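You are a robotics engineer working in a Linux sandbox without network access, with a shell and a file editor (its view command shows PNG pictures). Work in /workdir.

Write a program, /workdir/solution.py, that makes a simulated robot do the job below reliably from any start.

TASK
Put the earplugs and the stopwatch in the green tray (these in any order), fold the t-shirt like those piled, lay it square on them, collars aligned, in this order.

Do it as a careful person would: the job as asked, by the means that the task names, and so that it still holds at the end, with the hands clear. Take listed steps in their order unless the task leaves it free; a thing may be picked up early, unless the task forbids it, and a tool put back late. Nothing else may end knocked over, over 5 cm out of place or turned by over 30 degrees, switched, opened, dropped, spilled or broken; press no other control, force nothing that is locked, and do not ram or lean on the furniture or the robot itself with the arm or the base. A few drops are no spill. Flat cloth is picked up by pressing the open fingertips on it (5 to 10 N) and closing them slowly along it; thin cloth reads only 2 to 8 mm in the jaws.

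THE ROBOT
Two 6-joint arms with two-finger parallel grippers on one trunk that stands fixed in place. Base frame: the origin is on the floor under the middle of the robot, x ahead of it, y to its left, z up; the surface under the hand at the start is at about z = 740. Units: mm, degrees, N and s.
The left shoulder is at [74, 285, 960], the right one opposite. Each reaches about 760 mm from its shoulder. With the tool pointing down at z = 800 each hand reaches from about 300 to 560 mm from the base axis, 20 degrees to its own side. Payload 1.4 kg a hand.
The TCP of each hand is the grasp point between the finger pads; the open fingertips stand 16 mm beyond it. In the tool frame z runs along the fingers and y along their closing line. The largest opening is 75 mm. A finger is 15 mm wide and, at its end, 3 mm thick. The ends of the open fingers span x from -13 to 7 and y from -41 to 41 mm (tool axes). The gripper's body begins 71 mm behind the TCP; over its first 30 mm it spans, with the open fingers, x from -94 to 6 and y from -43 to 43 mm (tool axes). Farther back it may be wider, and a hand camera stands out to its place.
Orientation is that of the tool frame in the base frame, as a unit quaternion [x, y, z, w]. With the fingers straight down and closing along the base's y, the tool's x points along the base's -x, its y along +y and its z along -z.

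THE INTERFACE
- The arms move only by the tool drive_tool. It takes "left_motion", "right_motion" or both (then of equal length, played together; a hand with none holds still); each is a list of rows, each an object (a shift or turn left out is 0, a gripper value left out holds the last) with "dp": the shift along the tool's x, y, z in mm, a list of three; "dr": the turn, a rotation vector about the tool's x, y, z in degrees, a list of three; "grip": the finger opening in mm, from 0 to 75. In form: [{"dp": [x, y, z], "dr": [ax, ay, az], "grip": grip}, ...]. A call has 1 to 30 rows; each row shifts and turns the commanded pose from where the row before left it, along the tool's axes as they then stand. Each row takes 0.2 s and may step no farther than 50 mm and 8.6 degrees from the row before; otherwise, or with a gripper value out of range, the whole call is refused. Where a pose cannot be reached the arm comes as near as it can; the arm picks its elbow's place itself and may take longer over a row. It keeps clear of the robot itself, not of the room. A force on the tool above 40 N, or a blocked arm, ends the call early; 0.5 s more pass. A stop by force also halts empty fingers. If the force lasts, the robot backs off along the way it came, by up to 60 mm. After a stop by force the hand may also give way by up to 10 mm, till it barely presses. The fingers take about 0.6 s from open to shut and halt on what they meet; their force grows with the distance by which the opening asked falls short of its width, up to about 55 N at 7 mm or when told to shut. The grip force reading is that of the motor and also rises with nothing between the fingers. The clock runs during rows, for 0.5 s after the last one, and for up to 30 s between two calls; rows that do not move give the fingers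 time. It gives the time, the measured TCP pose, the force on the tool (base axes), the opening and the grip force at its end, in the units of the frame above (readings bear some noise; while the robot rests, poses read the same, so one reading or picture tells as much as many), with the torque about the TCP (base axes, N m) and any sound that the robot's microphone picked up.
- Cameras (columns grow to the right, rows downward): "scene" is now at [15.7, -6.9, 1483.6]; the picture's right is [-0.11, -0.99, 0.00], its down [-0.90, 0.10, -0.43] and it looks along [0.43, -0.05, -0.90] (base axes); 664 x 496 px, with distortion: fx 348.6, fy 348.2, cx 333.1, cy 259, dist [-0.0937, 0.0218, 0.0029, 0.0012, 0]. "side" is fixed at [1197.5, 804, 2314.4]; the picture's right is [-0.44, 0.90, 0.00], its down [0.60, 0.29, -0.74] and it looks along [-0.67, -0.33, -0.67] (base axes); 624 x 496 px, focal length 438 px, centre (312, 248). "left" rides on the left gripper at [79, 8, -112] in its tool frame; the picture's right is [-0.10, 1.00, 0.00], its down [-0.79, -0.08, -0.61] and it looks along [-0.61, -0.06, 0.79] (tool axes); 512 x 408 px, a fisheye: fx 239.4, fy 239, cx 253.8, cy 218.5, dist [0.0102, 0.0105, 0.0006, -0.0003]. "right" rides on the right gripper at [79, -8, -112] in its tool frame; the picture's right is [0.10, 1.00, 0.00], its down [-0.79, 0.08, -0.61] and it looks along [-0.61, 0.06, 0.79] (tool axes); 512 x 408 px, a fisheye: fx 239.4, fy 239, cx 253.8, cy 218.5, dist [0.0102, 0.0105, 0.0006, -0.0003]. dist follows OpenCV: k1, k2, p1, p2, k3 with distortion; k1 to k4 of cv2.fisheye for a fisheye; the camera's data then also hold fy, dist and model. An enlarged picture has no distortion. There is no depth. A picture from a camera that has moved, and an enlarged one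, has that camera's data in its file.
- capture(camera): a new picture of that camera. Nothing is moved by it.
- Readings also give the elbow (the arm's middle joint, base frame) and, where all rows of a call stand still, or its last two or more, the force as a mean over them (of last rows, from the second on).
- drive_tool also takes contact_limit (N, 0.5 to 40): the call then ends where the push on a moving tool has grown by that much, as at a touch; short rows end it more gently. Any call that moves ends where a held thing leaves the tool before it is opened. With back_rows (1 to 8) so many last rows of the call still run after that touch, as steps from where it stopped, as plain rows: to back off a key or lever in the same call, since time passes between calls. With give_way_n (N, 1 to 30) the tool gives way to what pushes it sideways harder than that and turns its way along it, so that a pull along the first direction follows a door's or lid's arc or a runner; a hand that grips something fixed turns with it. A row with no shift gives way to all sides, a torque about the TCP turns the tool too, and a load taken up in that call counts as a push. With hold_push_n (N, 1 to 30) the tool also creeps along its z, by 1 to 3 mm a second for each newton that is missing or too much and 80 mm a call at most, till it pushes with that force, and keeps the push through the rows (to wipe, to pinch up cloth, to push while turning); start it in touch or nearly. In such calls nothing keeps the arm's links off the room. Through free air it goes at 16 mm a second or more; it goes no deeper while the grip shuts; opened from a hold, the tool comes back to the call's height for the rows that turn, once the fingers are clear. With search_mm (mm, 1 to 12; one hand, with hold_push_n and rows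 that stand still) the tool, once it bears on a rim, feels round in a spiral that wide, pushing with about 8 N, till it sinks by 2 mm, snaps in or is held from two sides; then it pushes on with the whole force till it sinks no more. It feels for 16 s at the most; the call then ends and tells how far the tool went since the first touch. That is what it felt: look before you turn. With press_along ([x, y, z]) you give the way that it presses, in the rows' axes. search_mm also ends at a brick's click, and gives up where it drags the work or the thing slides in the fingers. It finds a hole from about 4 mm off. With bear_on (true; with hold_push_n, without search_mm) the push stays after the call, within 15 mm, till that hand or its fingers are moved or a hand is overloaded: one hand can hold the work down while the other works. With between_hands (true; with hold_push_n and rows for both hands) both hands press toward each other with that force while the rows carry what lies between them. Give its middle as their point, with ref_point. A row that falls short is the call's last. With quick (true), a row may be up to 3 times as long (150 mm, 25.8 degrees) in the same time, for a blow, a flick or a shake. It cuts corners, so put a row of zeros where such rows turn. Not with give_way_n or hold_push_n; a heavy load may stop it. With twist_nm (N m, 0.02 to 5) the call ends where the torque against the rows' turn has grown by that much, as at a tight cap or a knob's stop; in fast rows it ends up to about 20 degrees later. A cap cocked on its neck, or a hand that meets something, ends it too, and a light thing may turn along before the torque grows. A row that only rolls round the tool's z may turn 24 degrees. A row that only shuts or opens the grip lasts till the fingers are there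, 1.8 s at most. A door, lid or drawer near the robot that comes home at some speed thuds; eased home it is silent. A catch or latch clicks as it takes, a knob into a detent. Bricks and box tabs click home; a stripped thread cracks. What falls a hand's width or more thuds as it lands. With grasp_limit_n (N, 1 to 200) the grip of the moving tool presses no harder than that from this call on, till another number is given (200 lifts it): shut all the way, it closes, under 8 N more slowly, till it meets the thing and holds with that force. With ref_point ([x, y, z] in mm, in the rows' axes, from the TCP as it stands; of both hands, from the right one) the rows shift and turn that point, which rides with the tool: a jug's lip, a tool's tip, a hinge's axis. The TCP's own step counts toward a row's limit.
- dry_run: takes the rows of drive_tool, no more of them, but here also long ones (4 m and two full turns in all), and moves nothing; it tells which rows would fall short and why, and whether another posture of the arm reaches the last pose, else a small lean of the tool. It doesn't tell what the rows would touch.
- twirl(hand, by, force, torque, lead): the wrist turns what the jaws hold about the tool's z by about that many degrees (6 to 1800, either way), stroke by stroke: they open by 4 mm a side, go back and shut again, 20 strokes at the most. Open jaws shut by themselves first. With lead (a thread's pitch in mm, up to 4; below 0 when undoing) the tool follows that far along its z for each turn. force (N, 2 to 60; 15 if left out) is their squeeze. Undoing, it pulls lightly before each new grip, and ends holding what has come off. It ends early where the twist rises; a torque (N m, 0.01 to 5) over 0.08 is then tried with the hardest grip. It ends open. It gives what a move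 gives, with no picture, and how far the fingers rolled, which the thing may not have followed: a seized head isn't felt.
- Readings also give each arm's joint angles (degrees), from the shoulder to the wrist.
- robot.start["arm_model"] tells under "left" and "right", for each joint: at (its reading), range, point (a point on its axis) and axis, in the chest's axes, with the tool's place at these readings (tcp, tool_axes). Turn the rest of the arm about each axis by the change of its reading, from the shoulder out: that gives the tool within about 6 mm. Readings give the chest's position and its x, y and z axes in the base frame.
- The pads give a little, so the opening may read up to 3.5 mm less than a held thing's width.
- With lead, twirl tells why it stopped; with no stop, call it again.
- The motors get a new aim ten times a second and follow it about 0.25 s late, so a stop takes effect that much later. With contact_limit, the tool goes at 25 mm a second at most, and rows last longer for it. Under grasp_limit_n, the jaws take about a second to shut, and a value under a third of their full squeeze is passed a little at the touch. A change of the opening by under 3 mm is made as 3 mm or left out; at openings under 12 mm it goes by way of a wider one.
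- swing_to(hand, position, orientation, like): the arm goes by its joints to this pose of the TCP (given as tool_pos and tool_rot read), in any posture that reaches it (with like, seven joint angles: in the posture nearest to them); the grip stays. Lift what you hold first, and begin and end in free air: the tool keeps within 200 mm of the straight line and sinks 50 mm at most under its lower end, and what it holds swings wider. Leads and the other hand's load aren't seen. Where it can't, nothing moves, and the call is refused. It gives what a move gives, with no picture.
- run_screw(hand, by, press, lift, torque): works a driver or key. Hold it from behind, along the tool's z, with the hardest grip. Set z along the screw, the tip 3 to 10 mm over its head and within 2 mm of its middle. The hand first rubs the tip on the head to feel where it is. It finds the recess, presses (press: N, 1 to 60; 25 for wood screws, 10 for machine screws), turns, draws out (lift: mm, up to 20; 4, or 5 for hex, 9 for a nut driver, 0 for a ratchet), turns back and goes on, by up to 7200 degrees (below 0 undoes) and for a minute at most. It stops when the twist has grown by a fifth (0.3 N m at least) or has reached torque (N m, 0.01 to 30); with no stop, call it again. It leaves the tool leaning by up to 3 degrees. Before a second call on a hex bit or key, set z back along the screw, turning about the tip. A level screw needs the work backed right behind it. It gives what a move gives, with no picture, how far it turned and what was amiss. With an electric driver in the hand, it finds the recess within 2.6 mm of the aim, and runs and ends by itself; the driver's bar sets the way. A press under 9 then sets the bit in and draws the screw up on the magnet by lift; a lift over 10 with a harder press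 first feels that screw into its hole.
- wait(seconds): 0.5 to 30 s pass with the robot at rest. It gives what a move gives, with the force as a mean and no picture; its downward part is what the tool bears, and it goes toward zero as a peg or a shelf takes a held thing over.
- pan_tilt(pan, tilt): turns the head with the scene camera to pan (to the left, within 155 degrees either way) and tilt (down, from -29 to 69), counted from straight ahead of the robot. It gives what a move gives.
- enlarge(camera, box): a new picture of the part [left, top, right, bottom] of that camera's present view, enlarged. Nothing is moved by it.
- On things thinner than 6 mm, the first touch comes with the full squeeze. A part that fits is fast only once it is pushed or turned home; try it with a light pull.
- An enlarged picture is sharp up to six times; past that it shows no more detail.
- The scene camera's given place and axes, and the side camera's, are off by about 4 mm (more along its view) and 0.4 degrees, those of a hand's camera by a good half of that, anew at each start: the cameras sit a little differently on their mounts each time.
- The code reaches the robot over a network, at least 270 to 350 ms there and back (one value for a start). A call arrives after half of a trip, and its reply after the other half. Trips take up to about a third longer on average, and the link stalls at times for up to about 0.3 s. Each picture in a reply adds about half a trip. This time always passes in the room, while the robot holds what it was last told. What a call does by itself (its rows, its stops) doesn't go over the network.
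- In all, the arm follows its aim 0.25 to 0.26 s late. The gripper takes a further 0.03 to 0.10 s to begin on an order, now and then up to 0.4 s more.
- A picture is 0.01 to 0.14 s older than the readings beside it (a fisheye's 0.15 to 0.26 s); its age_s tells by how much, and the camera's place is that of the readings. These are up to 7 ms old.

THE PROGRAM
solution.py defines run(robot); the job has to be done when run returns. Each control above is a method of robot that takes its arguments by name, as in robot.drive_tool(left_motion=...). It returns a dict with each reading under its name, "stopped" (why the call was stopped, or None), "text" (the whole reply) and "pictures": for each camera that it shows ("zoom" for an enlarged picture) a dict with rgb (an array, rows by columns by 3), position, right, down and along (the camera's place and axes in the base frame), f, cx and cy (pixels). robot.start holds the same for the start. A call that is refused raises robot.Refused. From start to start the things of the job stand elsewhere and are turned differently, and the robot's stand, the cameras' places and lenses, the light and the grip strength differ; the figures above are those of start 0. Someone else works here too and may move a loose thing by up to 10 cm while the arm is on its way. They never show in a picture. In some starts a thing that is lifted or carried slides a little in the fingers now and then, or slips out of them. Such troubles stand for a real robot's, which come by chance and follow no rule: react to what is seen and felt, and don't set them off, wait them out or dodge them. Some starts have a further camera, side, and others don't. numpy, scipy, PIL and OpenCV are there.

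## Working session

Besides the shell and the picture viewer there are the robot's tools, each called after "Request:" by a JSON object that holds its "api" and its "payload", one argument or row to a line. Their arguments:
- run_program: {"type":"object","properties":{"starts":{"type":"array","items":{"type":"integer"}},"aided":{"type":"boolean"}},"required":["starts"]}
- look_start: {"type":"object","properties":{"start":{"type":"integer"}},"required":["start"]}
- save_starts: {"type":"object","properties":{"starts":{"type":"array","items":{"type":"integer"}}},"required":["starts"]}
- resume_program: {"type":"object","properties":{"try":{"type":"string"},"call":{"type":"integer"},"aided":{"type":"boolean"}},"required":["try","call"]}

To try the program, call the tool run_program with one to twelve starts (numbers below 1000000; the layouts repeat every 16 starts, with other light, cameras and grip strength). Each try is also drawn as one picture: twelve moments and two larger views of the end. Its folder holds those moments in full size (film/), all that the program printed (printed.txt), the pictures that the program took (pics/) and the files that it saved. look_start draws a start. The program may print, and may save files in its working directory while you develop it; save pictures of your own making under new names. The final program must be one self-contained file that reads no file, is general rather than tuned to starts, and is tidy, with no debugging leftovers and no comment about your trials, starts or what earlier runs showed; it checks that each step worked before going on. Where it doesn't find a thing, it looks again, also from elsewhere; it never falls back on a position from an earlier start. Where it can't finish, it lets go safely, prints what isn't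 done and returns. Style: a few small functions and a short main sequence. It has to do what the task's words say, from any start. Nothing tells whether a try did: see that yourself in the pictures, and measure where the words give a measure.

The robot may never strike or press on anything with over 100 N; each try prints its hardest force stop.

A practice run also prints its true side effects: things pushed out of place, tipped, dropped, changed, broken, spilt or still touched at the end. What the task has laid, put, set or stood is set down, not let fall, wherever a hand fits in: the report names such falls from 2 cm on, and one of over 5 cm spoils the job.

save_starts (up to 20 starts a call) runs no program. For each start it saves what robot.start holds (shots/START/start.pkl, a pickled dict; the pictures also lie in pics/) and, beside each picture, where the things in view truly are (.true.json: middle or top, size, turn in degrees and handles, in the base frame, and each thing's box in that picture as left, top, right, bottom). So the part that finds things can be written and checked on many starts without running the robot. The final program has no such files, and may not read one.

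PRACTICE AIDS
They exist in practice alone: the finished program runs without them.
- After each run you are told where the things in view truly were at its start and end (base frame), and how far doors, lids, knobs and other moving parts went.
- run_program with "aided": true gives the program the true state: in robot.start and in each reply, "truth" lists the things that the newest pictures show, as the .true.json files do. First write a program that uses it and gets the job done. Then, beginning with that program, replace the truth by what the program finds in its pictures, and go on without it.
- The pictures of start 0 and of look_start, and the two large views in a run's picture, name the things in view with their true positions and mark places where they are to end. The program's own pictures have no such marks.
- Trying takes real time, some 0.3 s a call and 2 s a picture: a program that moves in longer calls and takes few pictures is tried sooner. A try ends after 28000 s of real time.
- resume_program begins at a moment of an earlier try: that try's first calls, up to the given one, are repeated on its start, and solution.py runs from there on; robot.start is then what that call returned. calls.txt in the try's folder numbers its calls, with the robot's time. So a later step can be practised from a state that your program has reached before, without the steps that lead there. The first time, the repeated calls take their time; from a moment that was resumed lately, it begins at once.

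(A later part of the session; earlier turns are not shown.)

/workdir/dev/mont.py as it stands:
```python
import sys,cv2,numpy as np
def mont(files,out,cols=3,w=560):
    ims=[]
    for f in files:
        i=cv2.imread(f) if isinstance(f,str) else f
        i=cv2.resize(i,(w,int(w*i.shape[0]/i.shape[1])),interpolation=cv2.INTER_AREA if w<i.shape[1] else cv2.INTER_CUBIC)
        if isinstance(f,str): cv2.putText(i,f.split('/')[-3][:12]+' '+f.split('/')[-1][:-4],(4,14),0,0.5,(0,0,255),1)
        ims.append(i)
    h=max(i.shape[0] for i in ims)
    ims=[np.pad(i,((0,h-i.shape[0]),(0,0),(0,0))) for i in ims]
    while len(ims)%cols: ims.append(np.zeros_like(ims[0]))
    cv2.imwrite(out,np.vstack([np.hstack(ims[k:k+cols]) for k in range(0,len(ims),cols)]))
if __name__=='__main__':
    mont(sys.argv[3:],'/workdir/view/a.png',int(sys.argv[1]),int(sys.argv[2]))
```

Request:
{"api": "run_program", "payload": {
  "starts": [0,2,9,15],
  "aided": true
}}

```text
start 0: the program ran to its end; ended at 64 s after 47 calls; force stops 0; side effects: none; picture: runs/004_start0/film.png
truly, at the start (base frame, mm): earplugs middle [576.0, -532.0, 762.0], turned -110.0 degrees; odds tray top [505.0, 320.0, 744.0], turned 0.0 degrees; stopwatch middle [500.0, -392.0, 750.0], turned 13.0 degrees; blue t-shirt middle [444.0, -70.0, 742.0], its own corners (two of the hem, then the upper outer ends) [[191.0, -261.0, 742.0], [178.0, 103.0, 742.0], [561.0, 209.0, 743.0], [580.0, -340.0, 743.0]], the middle of its top edge [668.0, -62.0, 742.0], 100% lying open; folded blue t-shirt middle [303.0, -453.0, 771.0], turned -89.0 degrees; folded blue t-shirt middle [312.0, -460.0, 750.0], turned -91.0 degrees; green tray middle [505.0, 320.0, 757.0], turned 0.0 degrees
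truly, at the end (base frame, mm): earplugs middle [576.0, -532.0, 762.0], turned -110.0 degrees; odds tray top [505.0, 320.0, 744.0], turned 0.0 degrees; stopwatch middle [500.0, -392.0, 750.0], turned 13.0 degrees; blue t-shirt middle [446.0, -61.0, 744.0], its own corners (two of the hem, then the upper outer ends) [[191.0, -182.0, 748.0], [186.0, 78.0, 742.0], [573.0, 179.0, 742.0], [572.0, -50.0, 759.0]], the middle of its top edge [670.0, -94.0, 742.0], 78% lying open; folded blue t-shirt middle [303.0, -453.0, 771.0], turned -89.0 degrees; folded blue t-shirt middle [312.0, -460.0, 750.0], turned -91.0 degrees; green tray middle [505.0, 320.0, 757.0], turned 0.0 degrees
26.4] [22 13 37] F [1.9, -2.2, 0.3] gap 40.0 q [49 26 92 87 86 96]
grasp yaw -43 lean 28 toward 137
go wall 3 t 32.1 (+2.8) rows 9  
    r aim [ 205 -246  767] err [-2.6 -4.   7.4] [0 1 1] F [0.4, -1.1, 0.6] gap 60.0 q [ -8  26 136  42  75  32]
corner off by [1. 5. 0.]
go wall 6 t 34.2 (+2.1) rows 4  
    r aim [ 208 -238  728] err [-5.2 -0.6 12.8] [1 1 0] F [-1.0, -1.6, 6.3] gap 25.1 q [ -6  34 136  34  73  33]
go wall 24 t 36.6 (+2.4) rows 3  
    r aim [ 208 -238  728] err [-4.6  3.4 13.2] [ 2  2 -1] F [0.4, -2.3, 7.8] gap 0.0 q [ -6  35 136  34  72  34]
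end yaw -70 lean 43 toward -141 turned 54.0
go wall 18 t 40.2 (+3.6) rows 12  ['right hand out of reach, approached as far as the arm can: row 11 (row 11: the arm would meet the other arm; short by 6.0 mm and 2.0 degrees)']
    r aim [ 186 -122  772] err [  1.8 -11.1  16.7] [ 9 -2  2] F [-1.2, -2.6, 0.8] gap 0.0 q [ 39  36 114  68  87  99]
go wall 2 t 42.7 (+2.5) rows 5  ['right hand out of reach, approached as far as the arm can: row 4 (row 4: the arm would meet the other arm; short by 37.0 mm and 4.0 degrees)']
    r aim [ 186 -122  842] err [  1.3 -12.1 -52. ] [2 4 1] F [-2.2, -2.0, 1.1] gap 40.0 q [ 39  36 113  69  87 100]
grasp yaw 17 lean 8 toward 17
go wall 12 t 46.9 (+4.2) rows 14  
    r aim [ 574 -320  767] err [39.7 -4.9 -2.8] [ 0 -6  1] F [-1.5, -2.3, 20.3] gap 59.8 q [ -2  81  18  67  87 -20]
corner off by [37.6 -7.   0. ]
go wall 15 t 48.6 (+1.7) rows 5  ["right hand out of reach, approached as far as the arm can: row 2 (row 2: the arm can't take that pose from this posture; short by 8.0 mm and 0.0 degrees)"]
    r aim [ 576 -324  710] err [17.4  8.2 29.9] [ 2 -1  1] F [-1.6, 0.3, 21.1] gap 25.1 q [ -2  85  16  71  85 -20]
go wall 30 t 51.0 (+2.4) rows 3  
    r aim [ 576 -324  709] err [13.4 10.1 30.6] [2 0 1] F [-4.9, 1.1, 17.1] gap 2.3 q [ -2  82  22  69  85 -20]
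end yaw 19 lean 41 toward -21 turned 21.0
go wall 80 t 56.0 (+5.0) rows 18  ['right hand out of reach, approached as far as the arm can: row 18 (row 18: the arm would meet the other arm; short by 18.0 mm and 1.0 degrees)']
    r aim [569 -20 804] err [-11.3 -11.3 -11.9] [2 7 2] F [-2.5, -2.6, 0.4] gap 2.1 q [ 37  69  42  50 118   2]
go wall 26 t 58.6 (+2.6) rows 5  
    r aim [569 -20 874] err [ -3.1 -15.5 -38.4] [1 8 1] F [2.3, 0.9, -0.1] gap 40.0 q [ 37  64  44  49 121   2]
go wall 4 t 62.0 (+3.4) rows 11  
    r aim [ 300 -400  930] err [ 13.4 -21.7  -6.6] [-1  5 -1] F [-1.9, -0.2, -1.0] gap 40.0 q [-22  16  97  72  92 -12]

start 2: the program ran to its end; ended at 62 s after 47 calls; force stops 1, the hardest at 40 N; side effects: none; picture: runs/004_start2/film.png
truly, at the start (base frame, mm): earplugs middle [679.0, -493.0, 762.0], turned -138.0 degrees; odds tray top [505.0, 320.0, 744.0], turned 0.0 degrees; stopwatch middle [545.0, -482.0, 750.0], turned -63.0 degrees; blue t-shirt middle [444.0, -70.0, 742.0], its own corners (two of the hem, then the upper outer ends) [[191.0, -261.0, 742.0], [178.0, 103.0, 742.0], [561.0, 209.0, 743.0], [580.0, -340.0, 743.0]], the middle of its top edge [668.0, -62.0, 742.0], 100% lying open; folded blue t-shirt middle [316.0, -426.0, 771.0], turned -98.0 degrees; folded blue t-shirt middle [325.0, -442.0, 750.0], turned -101.0 degrees
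truly, at the end (base frame, mm): earplugs middle [679.0, -493.0, 762.0], turned -138.0 degrees; odds tray top [505.0, 320.0, 744.0], turned 0.0 degrees; stopwatch middle [545.0, -482.0, 750.0], turned -63.0 degrees; blue t-shirt middle [445.0, -43.0, 745.0], its own corners (two of the hem, then the upper outer ends) [[250.0, -241.0, 742.0], [183.0, 90.0, 742.0], [566.0, 197.0, 742.0], [490.0, -105.0, 762.0]], the middle of its top edge [668.0, -75.0, 742.0], 76% lying open; folded blue t-shirt middle [317.0, -422.0, 771.0], turned -99.0 degrees; folded blue t-shirt middle [325.0, -438.0, 750.0], turned -101.0 degrees; green tray middle [505.0, 320.0, 757.0], turned 0.0 degrees
 the shoulder); short by 21.0 mm and 2.0 degrees)']
    l aim [300 400 930] err [  64.  -324.    71.4] [-10   7  25] F [4.7, -1.8, 2.5] gap 40.1 q [25 27 65 87 78 60]
grasp yaw -43 lean 28 toward 137
go wall 4 t 31.4 (+2.7) rows 9  
    r aim [ 205 -246  767] err [-2.7 -3.   6.4] [0 1 1] F [1.2, -0.2, 1.5] gap 59.8 q [ -7  26 136  42  75  32]
corner off by [-3.5  3.5  0. ]
go wall 4 t 33.5 (+2.1) rows 4  
    r aim [ 203 -240  729] err [ 2.5 -5.  24.3] [-1  1  0] F [1.0, -0.4, 30.1] gap 25.2 q [ -6  31 136  37  75  34]
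go wall 5 t 35.9 (+2.4) rows 3 stopped in row 3 (right hand): the force on the tool passed its limit at 40 N (the readings are from after the stop); the commanded pose is now the measured one ['stops so far: 1, the hardest at 40 N']
    r aim [ 201 -249  759] err [0. 0. 0.] [0 0 0] F [0.4, 0.6, 8.3] gap 0.0 q [ -6  30 136  40  76  35]
end yaw -43 lean 33 toward 144 turned -0.0
go wall 7 t 39.1 (+3.2) rows 9  ['stops so far: 1, the hardest at 40 N']
    r aim [ 186 -116  754] err [-6.9 -6.3 -4.5] [-1  0  1] F [-1.8, -2.1, 0.8] gap 0.0 q [ 24  33 136  30  63  62]
go wall 21 t 41.7 (+2.6) rows 5  ['stops so far: 1, the hardest at 40 N']
    r aim [ 186 -116  824] err [  2.6  -1.4 -12.6] [ 0 -2  1] F [0.3, -0.9, -0.2] gap 40.1 q [ 24  19 134  43  63  63]
grasp yaw -26 lean 0 toward -26
go wall 4 t 45.5 (+3.8) rows 12  ['stops so far: 1, the hardest at 40 N']
    r aim [ 543 -301  767] err [-1.4  3.4  1.1] [ 1 -1  0] F [-6.9, 0.6, 0.1] gap 59.8 q [-2 68 43 68 89 24]
corner off by [-10.9  -6.5   0. ]
go wall 12 t 47.8 (+2.3) rows 5  ['stops so far: 1, the hardest at 40 N']
    r aim [ 533 -310  713] err [-6.   8.9 27.1] [1 1 0] F [2.0, 1.0, 10.4] gap 25.2 q [-2 69 49 64 89 24]
go wall 34 t 50.5 (+2.7) rows 3  ['stops so far: 1, the hardest at 40 N']
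    r aim [ 533 -310  712] err [-4.2  8.8 27.7] [1 1 0] F [-2.5, 1.2, 9.9] gap 2.4 q [-3 68 50 63 89 23]
end yaw -31 lean 22 toward -35 turned 12.0
go wall 82 t 54.5 (+4.0) rows 13  ['stops so far: 1, the hardest at 40 N']
    r aim [525 -44 795] err [-11.4  -0.6  -0.2] [0 2 2] F [-5.6, -3.9, -0.5] gap 2.4 q [ 32  63  47  62 108  60]
go wall 31 t 57.1 (+2.6) rows 5  ['stops so far: 1, the hardest at 40 N']
    r aim [525 -44 865] err [ -3.9  -0.1 -13.3] [0 2 1] F [3.4, 1.8, 0.7] gap 40.5 q [ 33  55  50  62 112  61]
go wall 4 t 60.4 (+3.3) rows 10  ['stops so far: 1, the hardest at 40 N']
    r aim [ 300 -400  930] err [ 3.4 -0.3 -8.7] [-1  0 -3] F [0.6, -1.4, -0.7] gap 40.5 q [-20   7 107  65  91  -8]

start 9: the program ran to its end; ended at 69 s after 47 calls; force stops 0; side effects: none; picture: runs/004_start9/film.png
truly, at the start (base frame, mm): earplugs middle [708.0, -242.0, 762.0], turned -101.0 degrees; odds tray top [505.0, 470.0, 744.0], turned 0.0 degrees; stopwatch middle [533.0, -452.0, 750.0], turned 119.0 degrees; blue t-shirt middle [444.0, 80.0, 742.0], its own corners (two of the hem, then the upper outer ends) [[191.0, -111.0, 742.0], [178.0, 253.0, 742.0], [561.0, 359.0, 743.0], [580.0, -190.0, 743.0]], the middle of its top edge [668.0, 88.0, 742.0], 100% lying open; folded blue t-shirt middle [307.0, -261.0, 771.0], turned -84.0 degrees; folded blue t-shirt middle [321.0, -264.0, 750.0], turned -87.0 degrees; plug-on coil middle [162.0, -860.0, 753.0], turned -90.0 degrees
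truly, at the end (base frame, mm): earplugs middle [708.0, -242.0, 762.0], turned -101.0 degrees; odds tray top [505.0, 470.0, 744.0], turned 0.0 degrees; stopwatch middle [533.0, -452.0, 750.0], turned 119.0 degrees; blue t-shirt middle [444.0, 80.0, 742.0], its own corners (two of the hem, then the upper outer ends) [[191.0, -111.0, 742.0], [178.0, 253.0, 742.0], [561.0, 359.0, 741.0], [581.0, -190.0, 742.0]], the middle of its top edge [668.0, 88.0, 742.0], 100% lying open; green tray middle [505.0, 470.0, 757.0], turned 0.0 degrees; folded blue t-shirt middle [307.0, -261.0, 771.0], turned -84.0 degrees; folded blue t-shirt middle [321.0, -264.0, 750.0], turned -87.0 degrees
-83 723] err [ -0.2 -10.6  93.7] [ 0 -1  2] F [-0.4, -1.8, 2.6] gap 0.0 q [ 26  22 130  43  60  63]
end yaw -50 lean 35 toward -146 turned 45.0
go wall 6 t 49.5 (+3.3) rows 10  ['right hand out of reach, approached as far as the arm can: row 10 (row 10: joint 4 at its end (1 is at the shoulder); short by 17.0 mm and 4.0 degrees)', 'stops so far: 1']
    r aim [186  34 754] err [ -8.1 -14.6 106.8] [ 7 -1  2] F [-3.0, -3.5, 0.4] gap 0.0 q [ 56  42  80  86  76 100]
go wall 3 t 52.3 (+2.8) rows 5  ['right hand out of reach, approached as far as the arm can: row 5 (row 5: joint 4 at its end (1 is at the shoulder); short by 36.0 mm and 4.0 degrees)', 'stops so far: 1']
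    r aim [186  34 824] err [ -4.6 -11.7  62.6] [3 2 1] F [2.8, 4.1, -0.2] gap 39.9 q [ 56  37  80  86  76 101]
grasp yaw 17 lean 12 toward 17
go wall 5 t 56.4 (+4.1) rows 13  ['stops so far: 1']
    r aim [ 578 -183  767] err [ -9.5 -17.   50.3] [1 2 0] F [-8.5, -1.4, -1.2] gap 60.1 q [11 67 34 69 87 -6]
corner off by [33.8 13.7  0. ]
go wall 1 t 57.9 (+1.5) rows 6  ["right hand out of reach, approached as far as the arm can: row 1 (row 1: the arm can't take that pose from this posture; short by 15.0 mm and 0.0 degrees)", 'stops so far: 1']
    r aim [ 615 -158  709] err [-29.9 -37.8 108.5] [1 0 0] F [-5.0, -0.3, -1.0] gap 30.0 q [11 74 20 74 87 -6]
go wall 2 t 60.0 (+2.1) rows 3  ['stops so far: 1']
    r aim [ 615 -158  708] err [-56.8 -41.6  72.6] [0 7 0] F [-37.3, -6.5, -5.1] gap 0.0 q [11 74 29 72 87 -6]
end yaw 21 lean 45 toward 37 turned -23.0
go wall 3 t 63.4 (+3.4) rows 18  ['right hand out of reach, approached as far as the arm can: row 8 (row 8: joint 4 at its end (1 is at the shoulder); short by 10.0 mm and 0.0 degrees)', 'stops so far: 1']
    r aim [568 139 771] err [  -3.3 -253.   186.9] [-13  15   1] F [-6.9, -2.6, -3.6] gap 0.0 q [18 58 20 78 82  2]
go wall 3 t 66.0 (+2.6) rows 5  ['right hand out of reach, approached as far as the arm can: row 4 (row 4: joint 4 at its end (1 is at the shoulder); short by 34.0 mm and 3.0 degrees)', 'stops so far: 1']
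    r aim [568 139 841] err [  -8.1 -253.   106.9] [-14  23   0] F [1.1, 0.2, -1.6] gap 39.9 q [18 62 15 82 82  2]
go wall 2 t 67.5 (+1.5) rows 14  ['right hand out of reach, approached as far as the arm can: row 1 (row 1: joint 4 at its end (1 is at the shoulder); short by 32.0 mm and 3.0 degrees)', 'stops so far: 1']
    r aim [ 300 -400  930] err [267.4 284.8  33. ] [ 10 -24  26] F [0.8, -0.1, -1.7] gap 39.9 q [17 59 18 79 82  2]

start 15: the program ran to its end; ended at 61 s after 47 calls; force stops 0; side effects: none; picture: runs/004_start15/film.png
truly, at the start (base frame, mm): earplugs middle [689.0, -348.0, 762.0], turned 107.0 degrees; odds tray top [505.0, 470.0, 744.0], turned 0.0 degrees; stopwatch middle [464.0, -489.0, 750.0], turned 71.0 degrees; blue t-shirt middle [444.0, 80.0, 742.0], its own corners (two of the hem, then the upper outer ends) [[191.0, -111.0, 742.0], [178.0, 253.0, 742.0], [561.0, 359.0, 743.0], [580.0, -190.0, 743.0]], the middle of its top edge [668.0, 88.0, 742.0], 100% lying open; folded blue t-shirt middle [335.0, -284.0, 771.0], turned -107.0 degrees; folded blue t-shirt middle [341.0, -295.0, 750.0], turned -110.0 degrees; plug-on coil middle [162.0, -860.0, 753.0], turned -90.0 degrees; plug-on coil middle [162.0, -915.0, 753.0], turned -82.0 degrees
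truly, at the end (base frame, mm): earplugs middle [689.0, -348.0, 762.0], turned 107.0 degrees; odds tray top [505.0, 470.0, 744.0], turned 0.0 degrees; stopwatch middle [464.0, -489.0, 750.0], turned 71.0 degrees; blue t-shirt middle [444.0, 80.0, 742.0], its own corners (two of the hem, then the upper outer ends) [[191.0, -111.0, 742.0], [178.0, 253.0, 742.0], [561.0, 359.0, 743.0], [580.0, -190.0, 743.0]], the middle of its top edge [668.0, 88.0, 742.0], 100% lying open; green tray middle [505.0, 470.0, 757.0], turned 0.0 degrees; folded blue t-shirt middle [335.0, -284.0, 771.0], turned -107.0 degrees; folded blue t-shirt middle [341.0, -295.0, 750.0], turned -110.0 degrees
t hand out of reach, approached as far as the arm can: row 8 (row 8: the arm would meet the robot's body; short by 6.0 mm and 1.0 degrees)"]
    r aim [ 196 -106  767] err [  0.6 -13.2  87.8] [-1 -2  3] F [1.1, -0.4, 0.4] gap 60.0 q [ 22  13 130  54  62  58]
corner off by [2.5 7.5 0. ]
go wall 2 t 33.5 (+2.1) rows 4  
    r aim [198 -89 724] err [ 4.4 -9.3 88.3] [-1 -1  1] F [0.3, -0.5, 0.6] gap 29.9 q [ 25  22 130  42  61  63]
go wall 3 t 35.7 (+2.2) rows 3  
    r aim [198 -89 723] err [ 7.3 -7.4 87.8] [-1 -2  1] F [0.0, -0.1, 1.5] gap 0.0 q [ 25  22 131  41  61  64]
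end yaw -42 lean 35 toward -155 turned 37.0
go wall 4 t 38.5 (+2.8) rows 7  ['right hand out of reach, approached as far as the arm can: row 7 (row 7: joint 4 at its end (1 is at the shoulder); short by 10.0 mm and 2.0 degrees)']
    r aim [186  31 766] err [ 3.  -6.8 90.7] [ 4 -1  1] F [-2.8, -3.5, 0.2] gap 0.0 q [53 45 78 86 73 93]
go wall 3 t 41.0 (+2.5) rows 5  ['right hand out of reach, approached as far as the arm can: row 5 (row 5: joint 4 at its end (1 is at the shoulder); short by 25.0 mm and 2.0 degrees)']
    r aim [186  31 836] err [  2.8 -10.2  67.6] [2 1 0] F [2.5, 1.3, 1.0] gap 40.0 q [53 36 80 87 74 94]
grasp yaw -26 lean 6 toward -26
go wall 4 t 44.7 (+3.7) rows 13  ['right hand out of reach, approached as far as the arm can: row 10 (row 10: joint 4 at its end (1 is at the shoulder); short by 8.0 mm and 1.0 degrees)']
    r aim [ 554 -174  767] err [ -0.5  -9.1 146.1] [ 1 -6 -2] F [-2.6, 0.2, -1.0] gap 60.0 q [12 62 22 86 94 39]
corner off by [2.8 3.1 0. ]
go wall 3 t 47.0 (+2.3) rows 5  
    r aim [ 558 -165  711] err [-12.1 -14.1 130.3] [ 0 -1 -1] F [7.8, 1.7, -0.6] gap 29.9 q [13 62 37 75 94 39]
go wall 2 t 49.2 (+2.2) rows 3  
    r aim [ 558 -165  710] err [ -6.6 -12.6 132.7] [ 0 -3 -1] F [-2.9, -0.3, -1.4] gap 0.0 q [13 62 38 73 94 39]
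end yaw -12 lean 69 toward -17 turned 32.0
go wall 6 t 53.4 (+4.2) rows 13  
    r aim [543 107 817] err [-12.8  -4.3 144.7] [ 1 -4  0] F [1.1, 2.8, 1.4] gap 0.0 q [ 55  60  40  35 153  32]
go wall 2 t 55.9 (+2.5) rows 5  
    r aim [543 107 887] err [-12.4  -9.1 132.2] [ 0 -4  0] F [3.1, 5.8, 1.9] gap 40.0 q [ 55  54  45  26 157  24]
go wall 4 t 59.8 (+3.9) rows 13  ['right hand out of reach, approached as far as the arm can: row 13 (row 13: joint 4 at its end (1 is at the shoulder); short by 31.0 mm and 4.0 degrees)']
    r aim [ 300 -400  930] err [ -8.7  12.  118.3] [-3 -9 -2] F [-2.3, 0.6, -2.3] gap 40.0 q [-20  -3  87  86  90  -8]
```

```bash
cd /workdir/runs;  for d in 004*; do echo $d; grep -o 'wall [0-9]*' $d/printed.txt | awk '{s+=$2} END {print s}'; grep -c . $d/calls.txt; done
```

```text
004_start0
253
47
004_start15
68
47
004_start2
242
47
004_start9
130
47
```

```bash
cd /workdir/runs; for s in 0 2 9; do echo == $s; head -34 004_start$s/printed.txt | cut -c1-230 | grep -v '^end\|^grasp' | head -24; done; python3 ../dev/mont.py 6 310 $(ls $PWD/004_start0/pics/*.png | tail -n +5) $(ls $PWD/004_start2/pics/*.png | tail -n 8)
```

```text
== 0
go wall 2 t 2.9 (+2.9) rows 4  
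    r aim [ 300 -400  930] err [1.6 6.  6.2] [ 0  0 -1] F [-0.1, -1.1, -0.3] gap 75.0 q [-20   6 104  69  90  -8]
go wall 3 t 5.4 (+2.5) rows 11  ["left hand out of reach, approached as far as the arm can: row 8 (row 8: the arm would meet the robot's body; short by 13.0 mm and 5.0 degrees)"]
    l aim [183  98 767] err [ 5.8 -1.8 88.9] [ 3 -3 -6] F [2.6, -1.7, 0.1] gap 60.0 q [ 25  15 130  51  57  62]
corner off by [  4.7 -14.3   0. ]
go wall 2 t 7.7 (+2.3) rows 5  
    l aim [184  85 724] err [13.6 -4.5 96.4] [ 2 -4 -4] F [0.6, 0.9, 1.6] gap 29.9 q [ 27  22 131  40  56  66]
go wall 2 t 9.7 (+2.0) rows 3  
    l aim [184  85 723] err [13.9 -4.5 95.4] [ 2 -4 -4] F [0.1, 1.1, 1.2] gap 0.0 q [ 27  22 131  39  56  66]
go wall 3 t 12.4 (+2.7) rows 7  
    l aim [183 -36 772] err [ -0.3 -16.   89.7] [-2 -3 -5] F [-1.2, 2.3, -1.7] gap 0.0 q [ 58  42  77  82  75 107]
go wall 3 t 14.8 (+2.4) rows 5  ['left hand out of reach, approached as far as the arm can: row 4 (row 4: joint 4 at its end (1 is at the shoulder); short by 17.0 mm and 0.0 degrees)']
    l aim [183 -36 842] err [-3.7 -5.  28.3] [ 1 -3 -4] F [0.6, 0.2, -1.2] gap 40.0 q [ 58  42  76  87  76 108]
go wall 2 t 16.9 (+2.1) rows 13  ['left hand out of reach, approached as far as the arm can: row 1 (row 1: joint 4 at its end (1 is at the shoulder); short by 22.0 mm and 4.0 degrees)']
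    l aim [559 203 767] err [-364.2 -234.1  103.1] [23 19 64] F [0.0, -0.3, -1.3] gap 60.0 q [ 56  42  76  87  79 104]
corner off by [0. 0. 0.]
go wall 5 t 20.2 (+3.3) rows 10  
    l aim [814 367 712] err [-672.3  -96.2  178.2] [22 20 64] F [1.0, -2.9, 0.3] gap 29.9 q [ 11  -8 136  77  97  64]
go wall 2 t 22.4 (+2.2) rows 3  
    l aim [814 367 711] err [-669.   -96.1  176.7] [22 19 64] F [1.5, -0.8, 0.6] gap 0.0 q [ 11  -8 136  76  98  63]
go wall 4 t 25.3 (+2.9) rows 25  ['left hand out of reach, approached as far as the arm can: row 8 (row 8: joint 4 at its end (1 is at the shoulder); short by 34.0 mm and 1.0 degrees)']
    l aim [ 572 -110  804] err [-368.2  169.3   98.4] [-9 49 84] F [-2.2, 3.2, -0.8] gap 0.0 q [49 26 93 86 87 95]
go wall 3 t 27.8 (+2.5) rows 5  ['left hand out of reach, approached as far as the arm can: row 4 (row 4: joint 4 at its end (1 is at the shoulder); short by 33.0 mm and 3.0 degrees)']
    l aim [ 572 -110  874] err [-369.   169.8   28.6] [-13  54  84] F [-2.3, 2.1, 0.4] gap 40.0 q [49 26 92 87 87 95]
== 2
go wall 3 t 3.1 (+3.1) rows 5  
    r aim [ 300 -400  930] err [-1.8 -0.6 -2.2] [1 1 3] F [2.7, -1.1, 1.3] gap 75.1 q [-21   8 105  69  90 -14]
go wall 3 t 5.7 (+2.6) rows 11  ["left hand out of reach, approached as far as the arm can: row 8 (row 8: the arm would meet the robot's body; short by 13.0 mm and 4.0 degrees)"]
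    l aim [183  98 767] err [ 3.8  0.2 92.2] [ 3 -2 -5] F [2.0, -0.8, -1.0] gap 59.8 q [ 25  14 130  52  57  62]
corner off by [-0.6  2.3  0. ]
go wall 2 t 7.4 (+1.7) rows 4  ["left hand out of reach, approached as far as the arm can: row 2 (row 2: the arm would meet the robot's body; short by 7.0 mm and 0.0 degrees)"]
    l aim [180 100 725] err [  9.1  -4.8 132.3] [ 2 -3 -4] F [1.9, 0.6, 0.3] gap 29.9 q [ 25  14 130  50  56  63]
go wall 3 t 9.5 (+2.1) rows 3  
    l aim [180 100 724] err [  9.   -4.5 131.9] [ 2 -3 -4] F [1.6, -0.2, 1.0] gap 0.0 q [ 25  14 131  50  56  63]
go wall 3 t 12.2 (+2.7) rows 7  
    l aim [183 -36 772] err [ -7.9   5.2 127.4] [ 3 -2 -4] F [-1.6, 2.6, -0.3] gap 0.0 q [ 47  17 114  49  54  90]
go wall 2 t 14.8 (+2.6) rows 5  
    l aim [183 -36 842] err [  2.9 -11.4 120.9] [ 1 -4 -3] F [0.0, 0.8, -0.4] gap 40.1 q [ 48  14 103  60  54  92]
go wall 2 t 17.1 (+2.3) rows 12  ['left hand out of reach, approached as far as the arm can: row 5 (row 5: joint 4 at its end (1 is at the shoulder); short by 22.0 mm and 3.0 degrees)']
    l aim [519 182 767] err [-168.1 -134.   221.4] [-13  10   6] F [-3.8, 2.0, -2.5] gap 59.8 q [28 30 66 86 74 64]
corner off by [-22.9  14.5   0. ]
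go wall 4 t 19.8 (+2.7) rows 7  
    l aim [614 290 714] err [-188.7 -131.3  192.8] [-12  10   6] F [0.4, 0.2, 1.7] gap 29.9 q [11 41 66 80 76 46]
go wall 2 t 22.1 (+2.3) rows 3  
    l aim [614 290 714] err [-186.4 -132.8  190.8] [-12   9   6] F [1.2, 0.1, 2.4] gap 0.0 q [11 41 67 79 76 46]
go wall 4 t 24.6 (+2.5) rows 16  ['left hand out of reach, approached as far as the arm can: row 6 (row 6: joint 4 at its end (1 is at the shoulder); short by 21.0 mm and 0.0 degrees)']
    l aim [527 -90 795] err [-161.9  148.   195.5] [-15  42   6] F [-0.7, 0.8, -1.4] gap 0.0 q [27 31 62 87 77 61]
go wall 4 t 27.2 (+2.6) rows 5  ['left hand out of reach, approached as far as the arm can: row 4 (row 4: joint 4 at its end (1 is at the shoulder); short by 33.0 mm and 3.0 degrees)']
    l aim [527 -90 865] err [-161.4  148.4  125.7] [-15  47   5] F [1.2, 0.1, -1.5] gap 40.1 q [27 30 62 87 78 62]
== 9
go wall 3 t 2.8 (+2.8) rows 3  
    r aim [ 300 -400  930] err [-3.6 -1.8 -0.2] [1 1 3] F [2.7, 0.2, 1.2] gap 75.0 q [-21   8 105  69  90 -14]
go wall 3 t 5.1 (+2.3) rows 10  ["left hand out of reach, approached as far as the arm can: row 7 (row 7: the arm would meet the robot's body; short by 6.0 mm and 2.0 degrees)"]
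    l aim [193 239 767] err [ 3.7 -2.9 89.9] [ 2 -1 -2] F [0.5, -0.6, 1.0] gap 60.1 q [ -7  12 132  63  71  34]
corner off by [ -6.5 -18.5   0. ]
go wall 2 t 6.8 (+1.7) rows 4  ["left hand out of reach, approached as far as the arm can: row 2 (row 2: the arm would meet the robot's body; short by 11.0 mm and 0.0 degrees)"]
    l aim [184 222 729] err [ 10.7   9.8 122.5] [ 1 -2 -2] F [1.1, 1.8, -0.3] gap 25.0 q [ -7  12 134  60  70  34]
go wall 2 t 9.0 (+2.2) rows 3  
    l aim [184 222 728] err [ 10.5   9.1 123.3] [ 1 -2 -2] F [-0.1, 0.4, 1.3] gap 0.0 q [ -6  12 134  60  70  34]
go wall 4 t 11.9 (+2.9) rows 7  ['left hand out of reach, approached as far as the arm can: row 7 (row 7: joint 4 at its end (1 is at the shoulder); short by 8.0 mm and 2.0 degrees)']
    l aim [183 120 782] err [  3.7  10.3 122.7] [-3 -2 -2] F [-1.7, 1.6, -0.6] gap 0.0 q [ 38  18 107  87  85  89]
go wall 2 t 14.3 (+2.4) rows 5  ['left hand out of reach, approached as far as the arm can: row 4 (row 4: joint 4 at its end (1 is at the shoulder); short by 37.0 mm and 0.0 degrees)']
    l aim [183 120 852] err [ 3.9 11.3 52.7] [-3 -2 -2] F [-0.9, 0.7, -0.7] gap 39.9 q [ 38  18 107  87  86  90]
go wall 5 t 18.9 (+4.6) rows 13 stopped in row 13 (left hand): the arm was blocked; the commanded pose is now the measured one ['stops so far: 1']
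    l aim [548 339 808] err [0. 0. 0.] [0 0 0] F [3.3, 0.8, -1.4] gap 60.1 q [ -4  76  18  85  87 -17]
corner off by [0. 0. 0.]
go wall 2 t 21.2 (+2.3) rows 5  ['stops so far: 1']
    l aim [556 340 712] err [15.3  2.7 32.7] [-1 -4  0] F [-5.5, -0.5, 1.5] gap 25.0 q [ -4  71  43  59  88 -17]
go wall 52 t 28.2 (+7.0) rows 3  ['stops so far: 1']
    l aim [556 340 711] err [18.5  2.3 30.3] [-1 -4  0] F [-5.4, 0.4, 0.6] gap 0.0 q [ -4  71  43  58  88 -17]
go wall 16 t 33.1 (+4.9) rows 18  ['stops so far: 1']
    l aim [572  30 771] err [ 5.6  3.3 27.8] [ 0 -2 -1] F [-5.5, 1.8, -0.6] gap 0.0 q [28 66 42 47 95 13]
go wall 3 t 35.9 (+2.8) rows 5  ['stops so far: 1']
    l aim [572  30 841] err [ 7.4 -0.5  4.2] [ 0 -2 -1] F [0.4, -0.2, -0.5] gap 39.9 q [29 56 52 42 98 13]
```

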